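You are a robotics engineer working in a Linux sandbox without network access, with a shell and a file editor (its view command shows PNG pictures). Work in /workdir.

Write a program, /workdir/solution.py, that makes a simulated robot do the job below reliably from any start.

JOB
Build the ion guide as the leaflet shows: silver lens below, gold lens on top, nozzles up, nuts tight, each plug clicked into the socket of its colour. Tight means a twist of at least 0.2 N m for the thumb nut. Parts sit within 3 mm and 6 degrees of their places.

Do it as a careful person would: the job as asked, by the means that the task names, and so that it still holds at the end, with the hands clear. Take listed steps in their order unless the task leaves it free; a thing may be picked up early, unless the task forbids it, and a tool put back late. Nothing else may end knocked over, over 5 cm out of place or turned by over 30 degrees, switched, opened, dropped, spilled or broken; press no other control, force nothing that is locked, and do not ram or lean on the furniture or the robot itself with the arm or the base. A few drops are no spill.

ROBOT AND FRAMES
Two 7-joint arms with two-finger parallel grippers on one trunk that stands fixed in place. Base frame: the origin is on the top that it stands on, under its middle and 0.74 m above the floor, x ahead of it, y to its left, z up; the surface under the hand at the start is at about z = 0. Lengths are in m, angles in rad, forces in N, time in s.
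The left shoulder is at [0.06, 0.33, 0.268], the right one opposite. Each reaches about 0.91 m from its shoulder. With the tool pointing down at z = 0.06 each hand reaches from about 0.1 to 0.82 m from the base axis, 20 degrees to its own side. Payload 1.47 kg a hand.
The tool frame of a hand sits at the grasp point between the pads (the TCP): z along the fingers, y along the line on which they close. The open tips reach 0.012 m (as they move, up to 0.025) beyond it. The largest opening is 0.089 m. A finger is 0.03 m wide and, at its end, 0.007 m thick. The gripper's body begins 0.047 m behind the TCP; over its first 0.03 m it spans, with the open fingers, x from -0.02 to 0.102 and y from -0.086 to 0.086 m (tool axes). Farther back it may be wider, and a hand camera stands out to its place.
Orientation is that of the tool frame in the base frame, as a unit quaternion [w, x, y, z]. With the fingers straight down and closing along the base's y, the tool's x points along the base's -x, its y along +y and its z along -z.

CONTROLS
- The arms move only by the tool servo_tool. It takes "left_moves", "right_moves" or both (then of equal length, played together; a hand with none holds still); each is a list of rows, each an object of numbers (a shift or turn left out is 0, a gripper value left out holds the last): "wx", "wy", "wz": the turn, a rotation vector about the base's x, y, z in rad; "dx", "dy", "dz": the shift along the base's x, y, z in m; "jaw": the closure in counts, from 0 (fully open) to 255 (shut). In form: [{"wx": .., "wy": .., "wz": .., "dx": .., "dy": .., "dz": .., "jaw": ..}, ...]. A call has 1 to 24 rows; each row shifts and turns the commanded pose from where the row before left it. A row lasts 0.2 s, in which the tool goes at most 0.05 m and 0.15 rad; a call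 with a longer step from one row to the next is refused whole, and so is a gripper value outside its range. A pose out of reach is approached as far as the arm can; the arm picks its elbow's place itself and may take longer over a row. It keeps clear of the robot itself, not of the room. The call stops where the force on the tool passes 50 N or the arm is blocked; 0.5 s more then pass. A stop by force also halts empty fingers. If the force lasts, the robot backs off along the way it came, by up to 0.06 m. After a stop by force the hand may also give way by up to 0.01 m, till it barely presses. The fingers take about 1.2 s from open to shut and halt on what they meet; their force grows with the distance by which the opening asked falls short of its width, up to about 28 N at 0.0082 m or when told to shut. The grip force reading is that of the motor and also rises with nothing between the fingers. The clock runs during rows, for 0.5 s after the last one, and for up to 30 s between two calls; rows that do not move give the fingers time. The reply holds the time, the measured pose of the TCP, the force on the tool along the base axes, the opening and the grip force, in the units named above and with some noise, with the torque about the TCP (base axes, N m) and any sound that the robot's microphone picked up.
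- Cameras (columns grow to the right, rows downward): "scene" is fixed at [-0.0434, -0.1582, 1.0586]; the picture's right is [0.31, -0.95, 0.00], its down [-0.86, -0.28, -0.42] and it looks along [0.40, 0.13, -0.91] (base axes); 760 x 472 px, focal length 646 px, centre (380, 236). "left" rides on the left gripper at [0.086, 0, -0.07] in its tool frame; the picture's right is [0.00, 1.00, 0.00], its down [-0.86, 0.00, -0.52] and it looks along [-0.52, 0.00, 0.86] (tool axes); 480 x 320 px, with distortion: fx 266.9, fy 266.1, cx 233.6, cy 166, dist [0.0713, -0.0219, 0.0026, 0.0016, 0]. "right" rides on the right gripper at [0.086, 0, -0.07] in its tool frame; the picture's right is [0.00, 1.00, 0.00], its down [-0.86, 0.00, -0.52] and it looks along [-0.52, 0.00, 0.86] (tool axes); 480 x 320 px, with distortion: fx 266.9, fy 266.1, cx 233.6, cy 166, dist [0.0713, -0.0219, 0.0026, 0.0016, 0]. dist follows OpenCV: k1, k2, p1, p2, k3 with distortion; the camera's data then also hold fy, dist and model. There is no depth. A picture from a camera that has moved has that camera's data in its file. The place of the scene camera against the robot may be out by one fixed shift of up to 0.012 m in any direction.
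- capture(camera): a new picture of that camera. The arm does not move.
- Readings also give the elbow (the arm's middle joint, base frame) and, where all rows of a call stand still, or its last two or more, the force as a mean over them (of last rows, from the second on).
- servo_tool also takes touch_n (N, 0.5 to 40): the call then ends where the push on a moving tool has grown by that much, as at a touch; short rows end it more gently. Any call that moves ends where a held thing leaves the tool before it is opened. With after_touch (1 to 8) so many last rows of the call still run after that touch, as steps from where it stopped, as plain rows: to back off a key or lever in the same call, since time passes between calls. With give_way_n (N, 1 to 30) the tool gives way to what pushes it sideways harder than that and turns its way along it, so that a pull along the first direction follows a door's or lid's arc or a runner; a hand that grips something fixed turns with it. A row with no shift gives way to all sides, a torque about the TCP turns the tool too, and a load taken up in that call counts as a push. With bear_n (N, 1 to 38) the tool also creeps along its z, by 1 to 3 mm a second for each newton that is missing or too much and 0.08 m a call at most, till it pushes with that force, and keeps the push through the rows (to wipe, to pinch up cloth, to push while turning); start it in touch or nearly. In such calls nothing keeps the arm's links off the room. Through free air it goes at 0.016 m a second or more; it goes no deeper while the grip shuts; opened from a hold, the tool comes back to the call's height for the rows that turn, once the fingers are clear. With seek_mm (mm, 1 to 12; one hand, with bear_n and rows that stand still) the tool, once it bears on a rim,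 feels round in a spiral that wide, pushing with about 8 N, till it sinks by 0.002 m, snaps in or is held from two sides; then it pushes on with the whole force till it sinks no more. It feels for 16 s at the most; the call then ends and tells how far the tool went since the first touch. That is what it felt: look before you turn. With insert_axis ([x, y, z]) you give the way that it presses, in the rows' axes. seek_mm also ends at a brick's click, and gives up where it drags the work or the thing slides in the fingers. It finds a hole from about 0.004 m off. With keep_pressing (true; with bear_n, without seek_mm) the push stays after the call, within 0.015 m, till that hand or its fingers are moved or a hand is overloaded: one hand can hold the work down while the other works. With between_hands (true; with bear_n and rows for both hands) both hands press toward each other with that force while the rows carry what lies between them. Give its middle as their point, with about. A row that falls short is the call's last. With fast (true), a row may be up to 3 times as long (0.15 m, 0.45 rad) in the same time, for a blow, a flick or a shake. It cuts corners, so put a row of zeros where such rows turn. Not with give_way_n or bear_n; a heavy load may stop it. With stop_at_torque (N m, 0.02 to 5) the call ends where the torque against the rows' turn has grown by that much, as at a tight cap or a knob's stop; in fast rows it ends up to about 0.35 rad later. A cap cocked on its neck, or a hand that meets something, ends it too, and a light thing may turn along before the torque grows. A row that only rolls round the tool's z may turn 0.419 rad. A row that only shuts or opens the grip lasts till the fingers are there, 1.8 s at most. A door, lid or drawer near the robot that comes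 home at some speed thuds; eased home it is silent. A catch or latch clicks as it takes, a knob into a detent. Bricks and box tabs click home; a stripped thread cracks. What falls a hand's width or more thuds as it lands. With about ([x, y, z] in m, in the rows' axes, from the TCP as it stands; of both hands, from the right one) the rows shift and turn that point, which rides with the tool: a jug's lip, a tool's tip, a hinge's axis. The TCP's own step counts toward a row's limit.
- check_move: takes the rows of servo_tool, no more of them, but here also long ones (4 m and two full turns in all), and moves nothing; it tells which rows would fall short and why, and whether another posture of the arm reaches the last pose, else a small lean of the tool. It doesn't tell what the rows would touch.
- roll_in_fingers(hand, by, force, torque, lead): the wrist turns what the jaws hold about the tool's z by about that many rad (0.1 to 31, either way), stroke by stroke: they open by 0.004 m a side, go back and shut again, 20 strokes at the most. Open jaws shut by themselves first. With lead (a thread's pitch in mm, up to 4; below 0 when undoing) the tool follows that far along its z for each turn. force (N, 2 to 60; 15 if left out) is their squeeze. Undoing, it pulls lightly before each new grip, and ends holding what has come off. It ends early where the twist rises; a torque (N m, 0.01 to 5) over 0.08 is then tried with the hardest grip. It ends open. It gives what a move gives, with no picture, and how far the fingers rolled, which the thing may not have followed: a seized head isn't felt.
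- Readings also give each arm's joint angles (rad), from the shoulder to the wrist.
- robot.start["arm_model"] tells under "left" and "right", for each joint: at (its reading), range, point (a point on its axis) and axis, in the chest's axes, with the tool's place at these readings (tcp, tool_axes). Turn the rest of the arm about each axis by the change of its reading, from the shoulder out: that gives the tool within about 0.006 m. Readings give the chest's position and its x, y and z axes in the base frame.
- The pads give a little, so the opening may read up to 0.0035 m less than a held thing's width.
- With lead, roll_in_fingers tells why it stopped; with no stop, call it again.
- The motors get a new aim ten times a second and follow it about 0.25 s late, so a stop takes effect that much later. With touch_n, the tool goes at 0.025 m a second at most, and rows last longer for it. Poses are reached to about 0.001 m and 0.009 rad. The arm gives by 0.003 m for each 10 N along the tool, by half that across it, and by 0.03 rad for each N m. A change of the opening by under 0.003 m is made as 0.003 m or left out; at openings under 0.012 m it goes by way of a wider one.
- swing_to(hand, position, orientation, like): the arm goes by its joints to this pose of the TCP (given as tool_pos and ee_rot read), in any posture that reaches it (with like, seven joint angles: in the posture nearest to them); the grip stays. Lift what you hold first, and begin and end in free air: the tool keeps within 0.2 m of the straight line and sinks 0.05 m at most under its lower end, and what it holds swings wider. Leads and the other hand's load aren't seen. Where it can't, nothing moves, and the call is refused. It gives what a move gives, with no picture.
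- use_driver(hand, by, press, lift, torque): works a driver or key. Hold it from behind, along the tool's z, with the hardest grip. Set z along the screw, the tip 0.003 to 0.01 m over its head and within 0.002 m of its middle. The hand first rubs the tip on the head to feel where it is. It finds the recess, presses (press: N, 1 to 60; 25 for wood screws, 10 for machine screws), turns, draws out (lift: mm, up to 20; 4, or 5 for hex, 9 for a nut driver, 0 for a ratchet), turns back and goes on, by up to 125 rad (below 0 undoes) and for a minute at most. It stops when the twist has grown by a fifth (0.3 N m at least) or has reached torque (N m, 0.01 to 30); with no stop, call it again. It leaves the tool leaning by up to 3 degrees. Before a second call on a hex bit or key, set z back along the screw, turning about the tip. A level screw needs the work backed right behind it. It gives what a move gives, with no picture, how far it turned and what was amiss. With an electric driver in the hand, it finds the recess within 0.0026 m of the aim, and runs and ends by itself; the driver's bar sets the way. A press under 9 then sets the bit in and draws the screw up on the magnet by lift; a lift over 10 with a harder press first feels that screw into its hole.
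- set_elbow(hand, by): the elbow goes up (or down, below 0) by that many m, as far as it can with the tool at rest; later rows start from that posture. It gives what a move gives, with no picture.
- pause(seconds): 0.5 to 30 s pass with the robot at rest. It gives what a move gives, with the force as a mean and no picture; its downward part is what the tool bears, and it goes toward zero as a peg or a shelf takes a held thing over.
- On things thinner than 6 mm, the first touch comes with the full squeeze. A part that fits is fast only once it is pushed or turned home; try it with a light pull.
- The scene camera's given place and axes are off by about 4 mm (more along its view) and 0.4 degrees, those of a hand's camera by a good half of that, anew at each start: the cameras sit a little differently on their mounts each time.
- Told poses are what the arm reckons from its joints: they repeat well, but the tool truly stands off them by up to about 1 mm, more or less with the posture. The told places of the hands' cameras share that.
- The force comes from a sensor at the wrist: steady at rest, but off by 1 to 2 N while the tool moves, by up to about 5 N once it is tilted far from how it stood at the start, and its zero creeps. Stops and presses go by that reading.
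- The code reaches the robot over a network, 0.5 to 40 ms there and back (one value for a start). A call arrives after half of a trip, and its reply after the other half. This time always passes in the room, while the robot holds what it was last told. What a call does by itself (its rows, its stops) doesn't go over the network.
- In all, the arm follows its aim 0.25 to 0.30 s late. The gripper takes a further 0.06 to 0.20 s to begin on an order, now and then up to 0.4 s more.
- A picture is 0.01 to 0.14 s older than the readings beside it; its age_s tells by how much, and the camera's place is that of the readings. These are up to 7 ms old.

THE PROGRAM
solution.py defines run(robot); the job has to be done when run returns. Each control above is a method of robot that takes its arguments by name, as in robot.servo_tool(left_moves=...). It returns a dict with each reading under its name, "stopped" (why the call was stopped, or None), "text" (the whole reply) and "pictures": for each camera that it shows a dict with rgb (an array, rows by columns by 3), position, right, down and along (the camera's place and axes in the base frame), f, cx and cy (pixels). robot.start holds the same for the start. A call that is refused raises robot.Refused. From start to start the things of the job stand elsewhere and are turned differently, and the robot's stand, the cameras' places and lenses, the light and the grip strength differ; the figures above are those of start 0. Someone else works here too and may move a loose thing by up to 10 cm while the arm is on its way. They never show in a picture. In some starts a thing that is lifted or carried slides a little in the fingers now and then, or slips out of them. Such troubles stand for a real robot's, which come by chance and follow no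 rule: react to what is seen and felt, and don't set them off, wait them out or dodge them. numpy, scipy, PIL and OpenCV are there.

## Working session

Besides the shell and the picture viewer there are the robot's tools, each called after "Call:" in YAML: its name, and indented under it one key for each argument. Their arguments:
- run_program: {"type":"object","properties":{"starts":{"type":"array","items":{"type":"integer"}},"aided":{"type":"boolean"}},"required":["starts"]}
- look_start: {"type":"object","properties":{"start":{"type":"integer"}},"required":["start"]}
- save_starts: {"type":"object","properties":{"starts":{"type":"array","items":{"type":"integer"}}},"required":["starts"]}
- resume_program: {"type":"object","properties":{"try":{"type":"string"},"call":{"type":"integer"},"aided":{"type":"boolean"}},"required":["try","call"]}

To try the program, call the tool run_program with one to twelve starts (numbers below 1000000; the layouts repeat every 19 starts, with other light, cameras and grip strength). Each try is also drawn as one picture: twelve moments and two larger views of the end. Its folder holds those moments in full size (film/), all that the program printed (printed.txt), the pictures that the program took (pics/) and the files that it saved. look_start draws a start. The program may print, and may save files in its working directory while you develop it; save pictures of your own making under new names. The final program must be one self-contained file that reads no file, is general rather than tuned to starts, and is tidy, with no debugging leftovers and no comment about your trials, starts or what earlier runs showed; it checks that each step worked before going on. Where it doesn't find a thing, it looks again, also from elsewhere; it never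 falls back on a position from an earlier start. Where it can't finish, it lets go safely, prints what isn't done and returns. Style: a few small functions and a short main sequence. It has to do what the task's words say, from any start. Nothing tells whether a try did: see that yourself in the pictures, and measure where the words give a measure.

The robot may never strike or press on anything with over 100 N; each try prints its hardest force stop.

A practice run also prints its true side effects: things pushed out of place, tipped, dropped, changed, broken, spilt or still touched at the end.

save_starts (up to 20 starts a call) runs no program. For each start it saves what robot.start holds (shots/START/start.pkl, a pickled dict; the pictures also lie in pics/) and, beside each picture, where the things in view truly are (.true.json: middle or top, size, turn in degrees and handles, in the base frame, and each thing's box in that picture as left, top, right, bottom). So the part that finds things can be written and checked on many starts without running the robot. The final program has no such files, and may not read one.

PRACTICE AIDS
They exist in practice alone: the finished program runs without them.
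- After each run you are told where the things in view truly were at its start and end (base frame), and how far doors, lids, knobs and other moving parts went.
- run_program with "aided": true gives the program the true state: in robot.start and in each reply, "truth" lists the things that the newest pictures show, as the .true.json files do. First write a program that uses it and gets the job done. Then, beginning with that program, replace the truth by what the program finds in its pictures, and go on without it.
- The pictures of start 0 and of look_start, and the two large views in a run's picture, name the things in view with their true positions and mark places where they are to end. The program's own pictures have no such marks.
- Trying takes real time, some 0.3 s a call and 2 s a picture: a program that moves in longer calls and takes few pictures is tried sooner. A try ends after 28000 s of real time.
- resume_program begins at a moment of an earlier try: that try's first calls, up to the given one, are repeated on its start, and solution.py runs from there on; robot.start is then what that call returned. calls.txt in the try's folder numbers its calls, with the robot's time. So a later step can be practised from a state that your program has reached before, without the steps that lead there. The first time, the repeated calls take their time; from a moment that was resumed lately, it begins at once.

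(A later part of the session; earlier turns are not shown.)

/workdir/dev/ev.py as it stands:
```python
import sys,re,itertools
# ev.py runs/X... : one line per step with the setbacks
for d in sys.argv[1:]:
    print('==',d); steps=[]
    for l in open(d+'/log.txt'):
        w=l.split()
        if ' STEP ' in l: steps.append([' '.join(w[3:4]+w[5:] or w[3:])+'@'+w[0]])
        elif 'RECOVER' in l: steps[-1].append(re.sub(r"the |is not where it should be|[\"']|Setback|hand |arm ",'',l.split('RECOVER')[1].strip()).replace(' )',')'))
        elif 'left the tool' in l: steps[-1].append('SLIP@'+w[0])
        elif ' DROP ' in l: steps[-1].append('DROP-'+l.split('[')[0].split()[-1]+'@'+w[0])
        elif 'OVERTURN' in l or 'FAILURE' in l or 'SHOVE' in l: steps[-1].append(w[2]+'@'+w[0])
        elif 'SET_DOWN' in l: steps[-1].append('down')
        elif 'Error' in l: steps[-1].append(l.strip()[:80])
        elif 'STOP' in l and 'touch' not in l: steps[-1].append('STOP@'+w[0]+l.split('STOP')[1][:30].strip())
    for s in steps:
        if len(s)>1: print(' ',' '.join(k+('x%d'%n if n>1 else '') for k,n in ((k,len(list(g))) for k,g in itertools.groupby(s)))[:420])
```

Call:
run_program:
  starts: [133,134,135,136,138,141,143,145,146,148,149,151]
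  aided: true

```text
start 133: the program ran to its end; ended at 1711 s after 1022 calls; force stops 1, the hardest at 51 N; side effects: none; picture: runs/031_start133/film.png
truly, at the start (base frame, m): guide flange middle [0.32, 0.009, 0.089], turned 99.0 degrees; entrance lens middle [0.345, 0.221, 0.021], turned -97.0 degrees; exit lens middle [0.424, 0.211, 0.021], turned -97.0 degrees; rod yoke middle [0.178, 0.043, 0.005], turned -91.0 degrees; rod yoke middle [0.182, -0.19, 0.005], turned -122.0 degrees; lens spacer middle [0.14, 0.394, 0.006], turned 72.0 degrees; lens spacer middle [0.242, 0.39, 0.006], turned 128.0 degrees; lens spacer middle [0.042, 0.202, 0.006], turned -164.0 degrees; lens spacer middle [0.135, 0.21, 0.006], turned 52.0 degrees; pole rod middle [0.38, -0.113, 0.057], turned -84.0 degrees; pole rod middle [0.385, -0.159, 0.057], turned -84.0 degrees; pole rod middle [0.39, -0.204, 0.057], turned -84.0 degrees; pole rod middle [0.395, -0.25, 0.057], turned -84.0 degrees; thumb nut middle [0.375, -0.337, 0.01], turned -83.0 degrees; thumb nut middle [0.334, -0.458, 0.01], turned -26.0 degrees; red shorting plug middle [0.316, -0.391, 0.007], turned 26.0 degrees
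truly, at the end (base frame, m): guide flange middle [0.32, 0.009, 0.089], turned 99.0 degrees; entrance lens middle [0.32, 0.009, 0.024], turned 99.0 degrees; exit lens middle [0.424, 0.211, 0.021], turned -97.0 degrees; rod yoke middle [0.32, 0.009, 0.139], turned -81.0 degrees; rod yoke middle [0.319, 0.009, 0.039], turned -81.0 degrees; lens spacer middle [0.327, -0.035, 0.028], turned 129.0 degrees; lens spacer middle [0.105, 0.385, 0.006], turned -14.0 degrees; lens spacer middle [0.135, 0.21, 0.006], turned 52.0 degrees; pole rod middle [0.307, 0.018, 0.089], turned -21.0 degrees; pole rod middle [0.329, 0.021, 0.089], turned -7.0 degrees; pole rod middle [0.311, -0.003, 0.089], turned -76.0 degrees; pole rod middle [0.331, 0.0, 0.089], turned -51.0 degrees; thumb nut middle [0.375, -0.337, 0.01], turned -83.0 degrees; thumb nut middle [0.334, -0.458, 0.01], turned -26.0 degrees; red shorting plug middle [0.371, -0.009, 0.036], turned -37.0 degrees; blue shorting plug middle [0.363, 0.042, 0.036], turned -50.0 degrees
FAILURE spacer no spacer can be reached
gave up

start 134: the program ran to its end; ended at 526 s after 314 calls; force stops 0; side effects: none; picture: runs/031_start134/film.png
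truly, at the start (base frame, m): guide flange middle [0.283, -0.01, 0.089], turned -96.0 degrees; entrance lens middle [0.33, 0.185, 0.021], turned -90.0 degrees; exit lens middle [0.41, 0.185, 0.021], turned -90.0 degrees; rod yoke middle [0.2, 0.292, 0.005], turned 176.0 degrees; rod yoke middle [0.127, -0.215, 0.005], turned -9.0 degrees; lens spacer middle [0.252, 0.213, 0.006], turned 104.0 degrees; lens spacer middle [0.123, -0.027, 0.006], turned -173.0 degrees; lens spacer middle [0.184, 0.447, 0.006], turned 77.0 degrees; lens spacer middle [0.385, 0.006, 0.006], turned 53.0 degrees; pole rod middle [0.433, -0.142, 0.057], turned -102.0 degrees; pole rod middle [0.423, -0.187, 0.057], turned -102.0 degrees; pole rod middle [0.413, -0.232, 0.057], turned -102.0 degrees; pole rod middle [0.403, -0.277, 0.057], turned -102.0 degrees; thumb nut middle [0.445, -0.393, 0.01], turned 66.0 degrees; thumb nut middle [0.25, -0.172, 0.01], turned -115.0 degrees; blue shorting plug middle [0.229, -0.258, 0.007], turned -33.0 degrees
truly, at the end (base frame, m): guide flange middle [0.283, -0.01, 0.089], turned -96.0 degrees; entrance lens middle [0.465, -0.045, 0.006], turned -88.0 degrees; exit lens middle [0.41, 0.185, 0.021], turned -90.0 degrees; rod yoke middle [0.2, 0.292, 0.005], turned 176.0 degrees; rod yoke middle [0.127, -0.215, 0.005], turned -9.0 degrees; lens spacer middle [0.252, 0.213, 0.006], turned 104.0 degrees; lens spacer middle [0.123, -0.027, 0.006], turned -173.0 degrees; lens spacer middle [0.184, 0.447, 0.006], turned 77.0 degrees; lens spacer middle [0.372, -0.025, 0.008], turned -108.0 degrees; pole rod middle [0.433, -0.142, 0.057], turned -102.0 degrees; pole rod middle [0.423, -0.187, 0.057], turned -102.0 degrees; pole rod middle [0.413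, -0.232, 0.057], turned -102.0 degrees; pole rod middle [0.403, -0.277, 0.057], turned -102.0 degrees; thumb nut middle [0.445, -0.393, 0.01], turned 66.0 degrees; thumb nut middle [0.25, -0.172, 0.01], turned -115.0 degrees; red shorting plug middle [0.237, 0.021, 0.036], turned 129.0 degrees
FAILURE silver lens no silver lens can be reached
gave up

start 135: the program ran to its end; ended at 1820 s after 1208 calls; force stops 0; side effects: none; picture: runs/031_start135/film.png
truly, at the start (base frame, m): guide flange middle [0.278, 0.085, 0.089], turned -93.0 degrees; entrance lens middle [0.292, 0.268, 0.021], turned -80.0 degrees; exit lens middle [0.371, 0.281, 0.021], turned -80.0 degrees; rod yoke middle [0.281, -0.064, 0.005], turned -178.0 degrees; lens spacer middle [0.168, 0.093, 0.006], turned 75.0 degrees; lens spacer middle [0.454, 0.425, 0.006], turned -126.0 degrees; lens spacer middle [0.279, 0.427, 0.006], turned -41.0 degrees; lens spacer middle [0.32, 0.538, 0.006], turned -138.0 degrees; pole rod middle [0.397, -0.039, 0.057], turned -93.0 degrees; pole rod middle [0.395, -0.085, 0.057], turned -93.0 degrees; pole rod middle [0.392, -0.131, 0.057], turned -93.0 degrees; pole rod middle [0.39, -0.177, 0.057], turned -93.0 degrees; thumb nut middle [0.319, -0.306, 0.01], turned 28.0 degrees; red shorting plug middle [0.234, -0.236, 0.007], turned 49.0 degrees; blue shorting plug middle [0.405, -0.259, 0.007], turned -163.0 degrees; ion guide leaflet middle [0.572, 0.078, 0.133], turned -97.0 degrees
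truly, at the end (base frame, m): guide flange middle [0.278, 0.085, 0.089], turned -93.0 degrees; entrance lens middle [0.278, 0.085, 0.024], turned -92.0 degrees; exit lens middle [0.352, 0.24, 0.019], turned -75.0 degrees; rod yoke middle [0.278, 0.085, 0.139], turned 87.0 degrees; rod yoke middle [0.278, 0.084, 0.039], turned -93.0 degrees; lens spacer middle [0.276, 0.04, 0.15], turned 23.0 degrees; lens spacer middle [0.281, 0.13, 0.028], turned -156.0 degrees; lens spacer middle [0.276, 0.04, 0.028], turned -156.0 degrees; lens spacer middle [0.281, 0.13, 0.15], turned 42.0 degrees; pole rod middle [0.396, 0.015, 0.022], turned -179.0 degrees; pole rod middle [0.268, 0.095, 0.089], turned 179.0 degrees; pole rod middle [0.267, 0.075, 0.089], turned 57.0 degrees; pole rod middle [0.289, 0.073, 0.089], turned -63.0 degrees; thumb nut middle [0.055, -0.101, 0.01], turned -173.0 degrees; thumb nut middle [0.319, -0.306, 0.01], turned 28.0 degrees; red shorting plug middle [0.074, -0.089, 0.017], turned 166.0 degrees
FAILURE red plug no red plug can be reached
FAILURE rod no rod can be reached
FAILURE gold lens no gold lens can be reached
gave up

start 136: the program ran to its end; ended at 535 s after 231 calls; force stops 0; side effects: none; picture: runs/031_start136/film.png
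truly, at the start (base frame, m): guide flange middle [0.306, 0.029, 0.089], turned -87.0 degrees; entrance lens middle [0.328, 0.204, 0.021], turned -87.0 degrees; exit lens middle [0.408, 0.208, 0.021], turned -87.0 degrees; rod yoke middle [0.529, 0.273, 0.005], turned 12.0 degrees; rod yoke middle [0.094, -0.066, 0.005], turned -84.0 degrees; lens spacer middle [0.079, 0.221, 0.006], turned -81.0 degrees; lens spacer middle [0.237, 0.354, 0.006], turned 67.0 degrees; lens spacer middle [0.21, 0.151, 0.006], turned 170.0 degrees; lens spacer middle [0.204, 0.249, 0.006], turned -14.0 degrees; pole rod middle [0.407, -0.174, 0.057], turned -104.0 degrees; pole rod middle [0.396, -0.219, 0.057], turned -104.0 degrees; pole rod middle [0.384, -0.264, 0.057], turned -104.0 degrees; pole rod middle [0.373, -0.308, 0.057], turned -104.0 degrees; thumb nut middle [0.335, -0.092, 0.01], turned -124.0 degrees; thumb nut middle [0.304, -0.408, 0.01], turned -66.0 degrees; red shorting plug middle [0.204, -0.051, 0.007], turned 119.0 degrees
truly, at the end (base frame, m): guide flange middle [0.306, 0.029, 0.089], turned -87.0 degrees; entrance lens middle [0.328, 0.204, 0.021], turned -87.0 degrees; exit lens middle [0.408, 0.208, 0.021], turned -87.0 degrees; rod yoke middle [0.529, 0.273, 0.005], turned 12.0 degrees; rod yoke middle [0.094, -0.066, 0.005], turned -84.0 degrees; lens spacer middle [0.079, 0.221, 0.006], turned -81.0 degrees; lens spacer middle [0.237, 0.354, 0.006], turned 67.0 degrees; lens spacer middle [0.21, 0.151, 0.006], turned 170.0 degrees; lens spacer middle [0.204, 0.249, 0.006], turned -14.0 degrees; pole rod middle [0.407, -0.174, 0.057], turned -104.0 degrees; pole rod middle [0.396, -0.219, 0.057], turned -104.0 degrees; pole rod middle [0.384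, -0.264, 0.057], turned -104.0 degrees; pole rod middle [0.373, -0.308, 0.057], turned -104.0 degrees; thumb nut middle [0.335, -0.092, 0.01], turned -124.0 degrees; thumb nut middle [0.304, -0.408, 0.01], turned -66.0 degrees; red shorting plug middle [0.257, 0.053, 0.036], turned 164.0 degrees
FAILED ValueError('need at least one array to concatenate')

start 138: the program ran to its end; ended at 1742 s after 1101 calls; force stops 0; side effects: none; picture: runs/031_start138/film.png
truly, at the start (base frame, m): guide flange middle [0.341, -0.126, 0.089], turned 78.0 degrees; entrance lens middle [0.249, 0.14, 0.021], turned -96.0 degrees; exit lens middle [0.328, 0.131, 0.021], turned -96.0 degrees; rod yoke middle [0.026, 0.127, 0.005], turned 108.0 degrees; rod yoke middle [0.121, -0.085, 0.005], turned 59.0 degrees; lens spacer middle [0.216, 0.238, 0.006], turned -171.0 degrees; lens spacer middle [0.24, 0.005, 0.006], turned 99.0 degrees; lens spacer middle [0.408, 0.196, 0.006], turned 22.0 degrees; lens spacer middle [0.117, 0.262, 0.006], turned -150.0 degrees; pole rod middle [0.375, -0.247, 0.057], turned -91.0 degrees; pole rod middle [0.374, -0.293, 0.057], turned -91.0 degrees; pole rod middle [0.373, -0.339, 0.057], turned -91.0 degrees; pole rod middle [0.372, -0.385, 0.057], turned -91.0 degrees; thumb nut middle [0.388, -0.545, 0.01], turned -74.0 degrees; thumb nut middle [0.074, -0.237, 0.01], turned 87.0 degrees; red shorting plug middle [0.344, -0.447, 0.007], turned -84.0 degrees
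truly, at the end (base frame, m): guide flange middle [0.341, -0.126, 0.089], turned 78.0 degrees; entrance lens middle [0.341, -0.126, 0.024], turned -103.0 degrees; exit lens middle [0.342, -0.126, 0.162], turned -103.0 degrees; rod yoke middle [0.341, -0.125, 0.039], turned -102.0 degrees; rod yoke middle [0.341, -0.126, 0.139], turned 77.0 degrees; lens spacer middle [0.331, -0.17, 0.15], turned 154.0 degrees; lens spacer middle [0.331, -0.17, 0.028], turned -44.0 degrees; pole rod middle [0.333, -0.113, 0.089], turned -27.0 degrees; pole rod middle [0.363, 0.322, 0.008], turned -162.0 degrees; pole rod middle [0.329, -0.133, 0.089], turned 78.0 degrees; pole rod middle [0.349, -0.138, 0.089], turned -42.0 degrees; thumb nut middle [0.351, -0.082, 0.176], turned -5.0 degrees; thumb nut middle [0.331, -0.17, 0.176], turned -62.0 degrees; red shorting plug middle [0.382, -0.162, 0.036], turned -122.0 degrees; blue shorting plug middle [0.394, -0.111, 0.036], turned 108.0 degrees; plug stand middle [0.293, -0.414, 0.007], turned -89.0 degrees
FAILURE rod no rod can be reached

start 141: the program ran to its end; ended at 2440 s after 1583 calls; force stops 0; side effects: ig nut1 on the floor; ig yoke0 was dropped, not set down; ig rod3 was dropped, not set down; ig rod0 was dropped, not set down; ig exit was dropped, not set down; picture: runs/031_start141/film.png
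truly, at the start (base frame, m): guide flange middle [0.338, 0.071, 0.089], turned -14.0 degrees; entrance lens middle [0.325, 0.272, 0.021], turned -109.0 degrees; exit lens middle [0.401, 0.247, 0.021], turned -109.0 degrees; rod yoke middle [0.095, 0.142, 0.005], turned -177.0 degrees; rod yoke middle [0.099, -0.036, 0.005], turned 82.0 degrees; lens spacer middle [0.177, 0.318, 0.006], turned -96.0 degrees; lens spacer middle [0.209, 0.109, 0.006], turned -100.0 degrees; lens spacer middle [0.28, 0.452, 0.006], turned 132.0 degrees; lens spacer middle [0.226, 0.373, 0.006], turned -83.0 degrees; pole rod middle [0.362, -0.08, 0.057], turned -75.0 degrees; pole rod middle [0.375, -0.125, 0.057], turned -75.0 degrees; pole rod middle [0.387, -0.169, 0.057], turned -75.0 degrees; pole rod middle [0.399, -0.213, 0.057], turned -75.0 degrees; thumb nut middle [0.262, -0.089, 0.01], turned 179.0 degrees; thumb nut middle [0.208, -0.382, 0.01], turned -110.0 degrees; red shorting plug middle [0.184, -0.019, 0.007], turned 119.0 degrees
truly, at the end (base frame, m): guide flange middle [0.338, 0.071, 0.089], turned -14.0 degrees; entrance lens middle [0.338, 0.071, 0.024], turned 166.0 degrees; exit lens middle [0.338, 0.071, 0.162], turned 165.0 degrees; rod yoke middle [0.338, 0.071, 0.039], turned -14.0 degrees; rod yoke middle [0.338, 0.071, 0.139], turned 166.0 degrees; pole rod middle [0.459, -0.078, 0.008], turned 73.0 degrees; pole rod middle [0.33, 0.084, 0.089], turned -74.0 degrees; pole rod middle [0.346, 0.058, 0.089], turned -74.0 degrees; pole rod middle [0.423, -0.049, 0.008], turned -106.0 degrees; thumb nut middle [0.294, 0.082, 0.176], turned -168.0 degrees; red shorting plug middle [0.301, 0.031, 0.036], turned -170.0 degrees; blue shorting plug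 middle [0.351, 0.018, 0.036], turned 137.0 degrees; lens rest middle [0.364, 0.261, 0.008], turned -108.0 degrees
FAILURE rod no rod can be reached
FAILURE rod something is in the way of the rod
FAILURE nut no nut can be reached

start 143: the program ran to its end; ended at 1504 s after 1038 calls; force stops 0; side effects: ig rod2 was dropped, not set down; ig rod3 was dropped, not set down; ig yoke0 was dropped, not set down; ig exit was dropped, not set down; picture: runs/031_start143/film.png
truly, at the start (base frame, m): guide flange middle [0.301, -0.092, 0.089], turned -92.0 degrees; entrance lens middle [0.286, 0.081, 0.021], turned -87.0 degrees; exit lens middle [0.366, 0.085, 0.021], turned -87.0 degrees; rod yoke middle [0.17, 0.287, 0.005], turned 67.0 degrees; rod yoke middle [0.215, -0.242, 0.005], turned 83.0 degrees; lens spacer middle [0.321, 0.281, 0.006], turned -120.0 degrees; lens spacer middle [0.133, 0.032, 0.006], turned -2.0 degrees; lens spacer middle [0.376, 0.22, 0.006], turned -101.0 degrees; lens spacer middle [0.148, -0.206, 0.006], turned -118.0 degrees; pole rod middle [0.404, -0.252, 0.057], turned -92.0 degrees; pole rod middle [0.403, -0.298, 0.057], turned -92.0 degrees; pole rod middle [0.401, -0.344, 0.057], turned -92.0 degrees; pole rod middle [0.4, -0.39, 0.057], turned -92.0 degrees; thumb nut middle [0.474, -0.373, 0.01], turned 150.0 degrees; thumb nut middle [0.369, -0.479, 0.01], turned -121.0 degrees; red shorting plug middle [0.293, -0.232, 0.007], turned 100.0 degrees
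truly, at the end (base frame, m): guide flange middle [0.301, -0.092, 0.089], turned -92.0 degrees; entrance lens middle [0.301, -0.092, 0.024], turned -92.0 degrees; exit lens middle [0.059, -0.045, 0.006], turned -132.0 degrees; rod yoke middle [0.301, -0.092, 0.139], turned -92.0 degrees; rod yoke middle [0.301, -0.092, 0.039], turned 88.0 degrees; lens spacer middle [0.299, -0.137, 0.028], turned -102.0 degrees; lens spacer middle [0.303, -0.047, 0.15], turned -52.0 degrees; lens spacer middle [0.299, -0.137, 0.15], turned -118.0 degrees; pole rod middle [0.291, -0.081, 0.089], turned 73.0 degrees; pole rod middle [0.312, -0.082, 0.089], turned -18.0 degrees; pole rod middle [0.36, -0.342, 0.026], turned -97.0 degrees; pole rod middle [0.311, -0.103, 0.089], turned -2.0 degrees; thumb nut middle [0.474, -0.373, 0.01], turned 150.0 degrees; thumb nut middle [0.369, -0.479, 0.01], turned -121.0 degrees; red shorting plug middle [0.254, -0.064, 0.036], turned 117.0 degrees; blue shorting plug middle [0.252, -0.116, 0.036], turned 146.0 degrees
FAILURE rod no rod can be reached
FAILURE gold lens no gold lens can be reached
gave up

start 145: the program ran to its end; ended at 1620 s after 1110 calls; force stops 0; side effects: none; picture: runs/031_start145/film.png
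truly, at the start (base frame, m): guide flange middle [0.306, -0.089, 0.089], turned -175.0 degrees; entrance lens middle [0.278, 0.102, 0.021], turned -85.0 degrees; exit lens middle [0.358, 0.109, 0.021], turned -85.0 degrees; rod yoke middle [0.148, -0.048, 0.005], turned 178.0 degrees; rod yoke middle [0.225, -0.274, 0.005], turned -118.0 degrees; lens spacer middle [0.172, 0.089, 0.006], turned 67.0 degrees; lens spacer middle [0.266, 0.298, 0.006], turned 90.0 degrees; lens spacer middle [0.507, 0.189, 0.006], turned 165.0 degrees; lens spacer middle [0.095, 0.073, 0.006], turned 73.0 degrees; pole rod middle [0.402, -0.219, 0.057], turned -73.0 degrees; pole rod middle [0.415, -0.264, 0.057], turned -73.0 degrees; pole rod middle [0.428, -0.308, 0.057], turned -73.0 degrees; pole rod middle [0.442, -0.352, 0.057], turned -73.0 degrees; thumb nut middle [0.191, -0.157, 0.01], turned 144.0 degrees; thumb nut middle [0.442, -0.465, 0.01], turned 179.0 degrees; red shorting plug middle [0.341, -0.296, 0.007], turned 38.0 degrees
truly, at the end (base frame, m): guide flange middle [0.306, -0.089, 0.089], turned -175.0 degrees; entrance lens middle [0.305, -0.089, 0.024], turned -175.0 degrees; exit lens middle [0.306, -0.089, 0.162], turned -175.0 degrees; rod yoke middle [0.306, -0.089, 0.039], turned 5.0 degrees; rod yoke middle [0.306, -0.089, 0.139], turned -175.0 degrees; lens spacer middle [0.261, -0.092, 0.15], turned -9.0 degrees; pole rod middle [0.393, -0.188, 0.008], turned -70.0 degrees; pole rod middle [0.295, -0.08, 0.089], turned 94.0 degrees; pole rod middle [0.317, -0.099, 0.089], turned -160.0 degrees; thumb nut middle [0.019, -0.268, 0.013], turned 40.0 degrees; thumb nut middle [0.261, -0.093, 0.176], turned -117.0 degrees; red shorting plug middle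 [0.328, -0.039, 0.036], turned 122.0 degrees; blue shorting plug middle [0.276, -0.043, 0.036], turned -26.0 degrees; plug stand middle [0.295, -0.415, 0.007], turned -90.0 degrees; rod stand middle [0.421, -0.286, 0.012], turned -73.0 degrees
FAILURE rod no rod can be reached
FAILURE nut no nut can be reached

start 146: the program ran to its end; ended at 1638 s after 1103 calls; force stops 0; side effects: none; picture: runs/031_start146/film.png
truly, at the start (base frame, m): guide flange middle [0.218, 0.094, 0.089], turned 165.0 degrees; entrance lens middle [0.331, 0.317, 0.021], turned -101.0 degrees; exit lens middle [0.409, 0.302, 0.021], turned -101.0 degrees; rod yoke middle [0.232, 0.507, 0.005], turned -119.0 degrees; rod yoke middle [0.128, -0.078, 0.005], turned 18.0 degrees; lens spacer middle [0.109, 0.246, 0.006], turned 60.0 degrees; lens spacer middle [0.392, 0.529, 0.006], turned -33.0 degrees; lens spacer middle [0.419, 0.119, 0.006], turned 74.0 degrees; lens spacer middle [0.255, 0.377, 0.006], turned -166.0 degrees; pole rod middle [0.398, -0.104, 0.057], turned -99.0 degrees; pole rod middle [0.391, -0.15, 0.057], turned -99.0 degrees; pole rod middle [0.384, -0.195, 0.057], turned -99.0 degrees; pole rod middle [0.378, -0.241, 0.057], turned -99.0 degrees; thumb nut middle [0.374, 0.083, 0.01], turned 103.0 degrees; thumb nut middle [0.127, -0.191, 0.01], turned 21.0 degrees; red shorting plug middle [0.281, -0.093, 0.007], turned 159.0 degrees
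truly, at the end (base frame, m): guide flange middle [0.218, 0.094, 0.089], turned 165.0 degrees; entrance lens middle [0.218, 0.094, 0.024], turned 164.0 degrees; exit lens middle [0.218, 0.094, 0.162], turned 165.0 degrees; rod yoke middle [0.218, 0.093, 0.139], turned 165.0 degrees; rod yoke middle [0.218, 0.093, 0.039], turned 165.0 degrees; pole rod middle [0.205, 0.086, 0.089], turned 30.0 degrees; pole rod middle [0.211, 0.106, 0.089], turned 30.0 degrees; pole rod middle [0.226, 0.08, 0.089], turned -121.0 degrees; pole rod middle [0.231, 0.1, 0.089], turned -1.0 degrees; thumb nut middle [0.175, 0.106, 0.176], turned 120.0 degrees; thumb nut middle [-0.064, -0.065, 0.012], turned 171.0 degrees; red shorting plug middle [0.256, 0.133, 0.036], turned -43.0 degrees; blue shorting plug middle [0.206, 0.147, 0.036], turned 14.0 degrees; lens rest middle [0.37, 0.309, 0.008], turned -101.0 degrees
FAILURE nut no nut can be reached

start 148: the program ran to its end; ended at 2530 s after 1486 calls; force stops 0; side effects: ig rod1 was dropped, not set down; ig rod3 was dropped, not set down; ig yoke1 was dropped, not set down; ig rod2 was dropped, not set down; picture: runs/031_start148/film.png
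truly, at the start (base frame, m): guide flange middle [0.359, -0.111, 0.089], turned 169.0 degrees; entrance lens middle [0.335, 0.094, 0.021], turned -97.0 degrees; exit lens middle [0.415, 0.083, 0.021], turned -97.0 degrees; rod yoke middle [0.228, -0.081, 0.005], turned -89.0 degrees; rod yoke middle [0.127, -0.206, 0.005], turned -155.0 degrees; lens spacer middle [0.103, 0.055, 0.006], turned 136.0 degrees; lens spacer middle [0.175, 0.21, 0.006], turned -6.0 degrees; lens spacer middle [0.117, 0.261, 0.006], turned 115.0 degrees; lens spacer middle [0.192, 0.035, 0.006], turned 104.0 degrees; pole rod middle [0.385, -0.253, 0.057], turned -68.0 degrees; pole rod middle [0.402, -0.296, 0.057], turned -68.0 degrees; pole rod middle [0.419, -0.339, 0.057], turned -68.0 degrees; pole rod middle [0.436, -0.382, 0.057], turned -68.0 degrees; thumb nut middle [0.305, -0.522, 0.01], turned -10.0 degrees; red shorting plug middle [0.553, -0.374, 0.007], turned 11.0 degrees; lens rest middle [0.375, 0.089, 0.008], turned -97.0 degrees
truly, at the end (base frame, m): guide flange middle [0.359, -0.111, 0.089], turned 169.0 degrees; entrance lens middle [0.359, -0.111, 0.024], turned 169.0 degrees; exit lens middle [0.415, 0.083, 0.021], turned -97.0 degrees; rod yoke middle [0.359, -0.111, 0.039], turned -11.0 degrees; rod yoke middle [0.359, -0.111, 0.138], turned 169.0 degrees; lens spacer middle [0.247, -0.006, 0.008], turned -61.0 degrees; lens spacer middle [0.117, 0.261, 0.006], turned 115.0 degrees; pole rod middle [0.346, -0.119, 0.089], turned -71.0 degrees; pole rod middle [0.428, -0.178, 0.008], turned 93.0 degrees; pole rod middle [0.363, -0.204, 0.008], turned 70.0 degrees; pole rod middle [0.362, -0.328, 0.023], turned -75.0 degrees; thumb nut middle [0.305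, -0.522, 0.01], turned -10.0 degrees; thumb nut middle [0.194, -0.416, 0.01], turned 31.0 degrees; blue shorting plug middle [0.342, -0.059, 0.036], turned 136.0 degrees; plug stand middle [0.295, -0.415, 0.007], turned -90.0 degrees; rod stand middle [0.41, -0.318, 0.012], turned -68.0 degrees
FAILURE red plug no red plug can be reached
FAILURE rod no rod can be reached
FAILURE rod no rod can be reached
FAILURE rod no rod can be reached
FAILURE spacer no spacer can be reached
gave up

start 149: the program ran to its end; ended at 1410 s after 923 calls; force stops 0; side effects: none; picture: runs/031_start149/film.png
truly, at the start (base frame, m): guide flange middle [0.272, -0.17, 0.089], turned 2.0 degrees; entrance lens middle [0.297, 0.044, 0.021], turned -101.0 degrees; exit lens middle [0.376, 0.028, 0.021], turned -101.0 degrees; rod yoke middle [0.171, 0.157, 0.005], turned -170.0 degrees; rod yoke middle [0.267, -0.549, 0.005], turned -125.0 degrees; lens spacer middle [0.421, -0.154, 0.006], turned -76.0 degrees; lens spacer middle [0.077, 0.162, 0.006], turned 45.0 degrees; pole rod middle [0.417, -0.258, 0.057], turned -101.0 degrees; pole rod middle [0.408, -0.303, 0.057], turned -101.0 degrees; pole rod middle [0.399, -0.348, 0.057], turned -101.0 degrees; pole rod middle [0.39, -0.393, 0.057], turned -101.0 degrees; thumb nut middle [0.189, -0.334, 0.01], turned -39.0 degrees; thumb nut middle [0.303, -0.301, 0.01], turned 100.0 degrees; red shorting plug middle [0.17, -0.283, 0.007], turned -46.0 degrees; blue shorting plug middle [0.45, -0.11, 0.007], turned 93.0 degrees; ion guide leaflet middle [0.594, -0.126, 0.133], turned -90.0 degrees
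truly, at the end (base frame, m): guide flange middle [0.273, -0.17, 0.089], turned 2.0 degrees; entrance lens middle [0.272, -0.17, 0.024], turned -177.0 degrees; exit lens middle [0.273, -0.169, 0.162], turned -178.0 degrees; rod yoke middle [0.273, -0.17, 0.039], turned 2.0 degrees; rod yoke middle [0.273, -0.17, 0.139], turned 3.0 degrees; pole rod middle [0.263, -0.181, 0.089], turned 152.0 degrees; pole rod middle [0.262, -0.16, 0.089], turned -28.0 degrees; pole rod middle [0.362, -0.257, 0.008], turned -43.0 degrees; pole rod middle [0.283, -0.159, 0.089], turned -73.0 degrees; thumb nut middle [0.318, -0.168, 0.176], turned 73.0 degrees; thumb nut middle [0.163, -0.252, 0.01], turned -169.0 degrees; red shorting plug middle [0.249, -0.219, 0.036], turned -58.0 degrees; blue shorting plug middle [0.301, -0.217, 0.036], turned 65.0 degrees; plug stand middle [0.295, -0.415, 0.007], turned -90.0 degrees; rod stand middle [0.403, -0.326, 0.012], turned -101.0 degrees
FAILURE rod no rod can be reached
FAILURE nut no nut can be reached

start 151: the program ran to its end; ended at 2197 s after 1524 calls; force stops 0; side effects: ig rod0 was dropped, not set down; ig rod3 was dropped, not set down; ig exit was dropped, not set down; ig entry was dropped, not set down; picture: runs/031_start151/film.png
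truly, at the start (base frame, m): guide flange middle [0.359, -0.126, 0.089], turned -18.0 degrees; entrance lens middle [0.288, 0.102, 0.021], turned -90.0 degrees; exit lens middle [0.368, 0.101, 0.021], turned -90.0 degrees; rod yoke middle [0.128, -0.033, 0.005], turned -31.0 degrees; rod yoke middle [0.197, -0.463, 0.005], turned -88.0 degrees; lens spacer middle [0.27, 0.359, 0.006], turned -87.0 degrees; lens spacer middle [0.237, 0.233, 0.006], turned -80.0 degrees; lens spacer middle [0.354, 0.208, 0.006], turned 113.0 degrees; pole rod middle [0.408, -0.299, 0.057], turned -99.0 degrees; pole rod middle [0.401, -0.344, 0.057], turned -99.0 degrees; pole rod middle [0.394, -0.39, 0.057], turned -99.0 degrees; pole rod middle [0.388, -0.435, 0.057], turned -99.0 degrees; thumb nut middle [0.117, -0.437, 0.01], turned -61.0 degrees; thumb nut middle [0.316, -0.493, 0.01], turned 1.0 degrees; red shorting plug middle [0.198, -0.368, 0.007], turned 149.0 degrees; blue shorting plug middle [0.269, -0.497, 0.007], turned 106.0 degrees
truly, at the end (base frame, m): guide flange middle [0.359, -0.126, 0.089], turned -18.0 degrees; entrance lens middle [0.359, -0.125, 0.024], turned -18.0 degrees; exit lens middle [0.36, -0.126, 0.162], turned -19.0 degrees; rod yoke middle [0.359, -0.126, 0.039], turned -18.0 degrees; rod yoke middle [0.359, -0.126, 0.139], turned -18.0 degrees; lens spacer middle [0.316, -0.112, 0.15], turned -143.0 degrees; pole rod middle [0.326, -0.289, 0.008], turned -89.0 degrees; pole rod middle [0.352, -0.113, 0.089], turned -63.0 degrees; pole rod middle [0.365, -0.14, 0.089], turned -57.0 degrees; pole rod middle [0.443, -0.058, 0.008], turned 179.0 degrees; thumb nut middle [0.317, -0.112, 0.176], turned 143.0 degrees; thumb nut middle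 [0.402, -0.14, 0.176], turned -12.0 degrees; red shorting plug middle [0.32, -0.163, 0.036], turned -74.0 degrees; blue shorting plug middle [0.369, -0.18, 0.036], turned -92.0 degrees; plug stand middle [0.295, -0.415, 0.007], turned -90.0 degrees; rod stand middle [0.398, -0.367, 0.012], turned -98.0 degrees
FAILURE rod no rod can be reached
FAILURE rod no rod can be reached
```

```bash
cd /workdir; sed -i 's/\[:420\]/[:300]/' dev/ev.py; python dev/ev.py runs/031_* | grep -v "^  [0-9]* [a-z ]*@[0-9]* down$" | sed 's/Blocked(\(left\|right\) found no way)/NW/g; s/Blocked(\(left\|right\) cant get down there)/CD/g; s/Missing([a-z ]*)/M/g; s/Blocked(no [a-z ]* can be reached)/NOREACH/g'; tail -22 runs/031_start136/log.txt | cut -c1-160
```

```text
== runs/031_start133
  0 red plug@105 down DROP-swing@118 M CDx2
  2 silver lens@249 DROP-swing@262 M down CD downx2 M
  5 yoke@491 DROP-swing@503 M
  7 rod@616 DROP-lift@627 M down
  11 spacer@833 NW DROP-lift@848 M CDx2 M NOREACH CD STOP@969the force on the tool passed M NOREACH FAILURE@1020
== runs/031_start134
  0 red plug@105 CD CDx2 down CD down
  1 blue plug@162 NW
  2 silver lens@198 DROP-swing@210 Mx2 FAILURE@312
== runs/031_start135
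  0 red plug@105 down DROP-swing@118 Mx2 FAILURE@219
  1 blue plug@221 DROP-lift@232 M down
  3 spacer@358 DROP-lift@369 M
  8 rod@573 DROP-lift@584 Mx2 FAILURE@687
  9 rod@689 DROP-lift@700 M down
  12 spacer@893 (spacer does not go in) down M
  13 gold lens@1094 DROP-swing@1106 Mx2 FAILURE@1206
== runs/031_start136
  0 red plug@105 DROP-lift@117 M
  1 blue plug@201 Blocked(right did not get through)x14 M ValueError: need at least one array to concatenate
== runs/031_start138
  0 red plug@105 downx2
  1 blue plug@177 DROP-lift@188 M
  4 spacer@332 DROP-swing@345 Mx2 down
  8 rod@598 DROP-swing@610 M down M NOREACH FAILURE@736
  10 yoke@768 NW down
  12 spacer@848 DROP-lift@861 M
  13 gold lens@943 DROP-lift@954 M
== runs/031_start141
  0 red plug@105 DROP-lift@116 M
  1 blue plug@194 DROP-lift@205 M
  3 spacer@320 NW
  4 spacer@354 DROP-swing@367 M
  5 yoke@449 NWx4 down DROP-over@475 M
  6 rod@566 DROP-swing@578 Mx2 FAILURE@679
  9 rod@741 DROP-lift@752 M SHOVE@804 M (something is in way of rod)x9 NOREACH (something is in way of rod)x9 NOREACH (something is in way of rod) FAILURE@1053
  10 yoke@1056 SLIP@1066 M down
  13 gold lens@1229 DROP-lift@1240 Mx2 SHOVE@1342 M
  15 nut@1465 SLIP@1477 Mx2 FAILURE@1579
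== runs/031_start143
  6 rod@311 DROP-over@326 Mx2 down
  7 rod@532 DROP-lift@543 Mx2 FAILURE@645
  10 yoke@707 M CD down DROP-over@776 M
  13 gold lens@919 DROP-over@933 Mx2 FAILURE@1036
== runs/031_start145
  0 red plug@105 DROP-lift@117 M down
  1 blue plug@215 SLIP@228 M
  2 silver lens@306 M
  5 yoke@449 DROP-over@464 M
  9 rod@648 DROP-over@662 Mx2 FAILURE@765
  11 spacer@797 DROP-over@812 M
  14 nut@959 DROP-swing@972 Mx2 FAILURE@1073
== runs/031_start146
  0 red plug@105 down M
  3 spacer@282 DROP-swing@294 M
  10 yoke@556 DROP-swing@569 M down
  12 spacer@706 M
  14 nut@820 DROP-lift@833 Mx3 (nut lies otherwise than it seemed) M NOREACH FAILURE@1066
== runs/031_start148
  0 red plug@105 DROP-lift@117 Mx2 FAILURE@269
  3 spacer@349 DROP-swing@361 M
  4 spacer@442 DROP-swing@455 M down
  6 rod@589 DROP-swing@602 Mx2 FAILURE@704
  7 rod@706 DROP-swing@718 Mx2 SHOVE@819 M NOREACH FAILURE@877
  8 rod@879 DROP-swing@891 Mx2 SHOVE@992 M NOREACH FAILURE@1050
  10 yoke@1082 NW down DROP-over@1100 M
  11 spacer@1182 DROP-swing@1194 M downx3 SHOVE@1297 M SHOVE@1360 M SHOVE@1422 M NOREACH FAILURE@1484
== runs/031_start149
  0 red plug@105 CD down
  1 blue plug@152 down DROP-swing@164 M
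  5 yoke@336 CDx2
  7 rod@404 DROP-swing@416 Mx2 FAILURE@518
  11 spacer@610 (something is in way of spacer) DROP-swing@632 M
  14 nut@773 DROP-lift@784 Mx2 FAILURE@886
== runs/031_start151
  1 blue plug@133 DROP-lift@144 M SHOVE@196 M
  2 silver lens@285 SLIP@296 M
  6 rod@470 DROP-over@485 Mx2 FAILURE@588
  9 rod@650 DROP-lift@661 Mx2 FAILURE@763
  10 yoke@765 down M NWx2 down SLIP@876 M
  11 spacer@960 DROP-swing@972 M
  13 gold lens@1085 M SHOVE@1136 M (gold lens lies otherwise than it seemed) M DROP-lift@1280 M down M
    pose, quality = best_fit(bench, thing, guess, best_views(views, thing, guess))
                    ~~~~~~~~^^^^^^^^^^^^^^^^^^^^^^^^^^^^^^^^^^^^^^^^^^^^^^^^^^^^^^
  File "solution.py", line 1685, in g
    r = f(*a, **k)
  File "solution.py", line 1126, in best_fit
    fits = [measure(bench, thing, guess, views)]
            ~~~~~~~^^^^^^^^^^^^^^^^^^^^^^^^^^^^
  File "solution.py", line 1685, in g
    r = f(*a, **k)
  File "solution.py", line 1685, in g
    r = f(*a, **k)
  File "solution.py", line 1105, in measure
    pose, share = refine(thing.shape, guess, views, doubt)
                  ~~~~~~^^^^^^^^^^^^^^^^^^^^^^^^^^^^^^^^^^
  File "solution.py", line 416, in refine
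    v, share = align(shape, views, lambda w, view: inverse(view.camera) @ about @ twist(w) @ rest, doubt)
               ~~~~~^^^^^^^^^^^^^^^^^^^^^^^^^^^^^^^^^^^^^^^^^^^^^^^^^^^^^^^^^^^^^^^^^^^^^^^^^^^^^^^^^^^^^
  File "solution.py", line 398, in align
    strength = np.concatenate([m[3] for m in matches])
ValueError: need at least one array to concatenate

231 535 END
```

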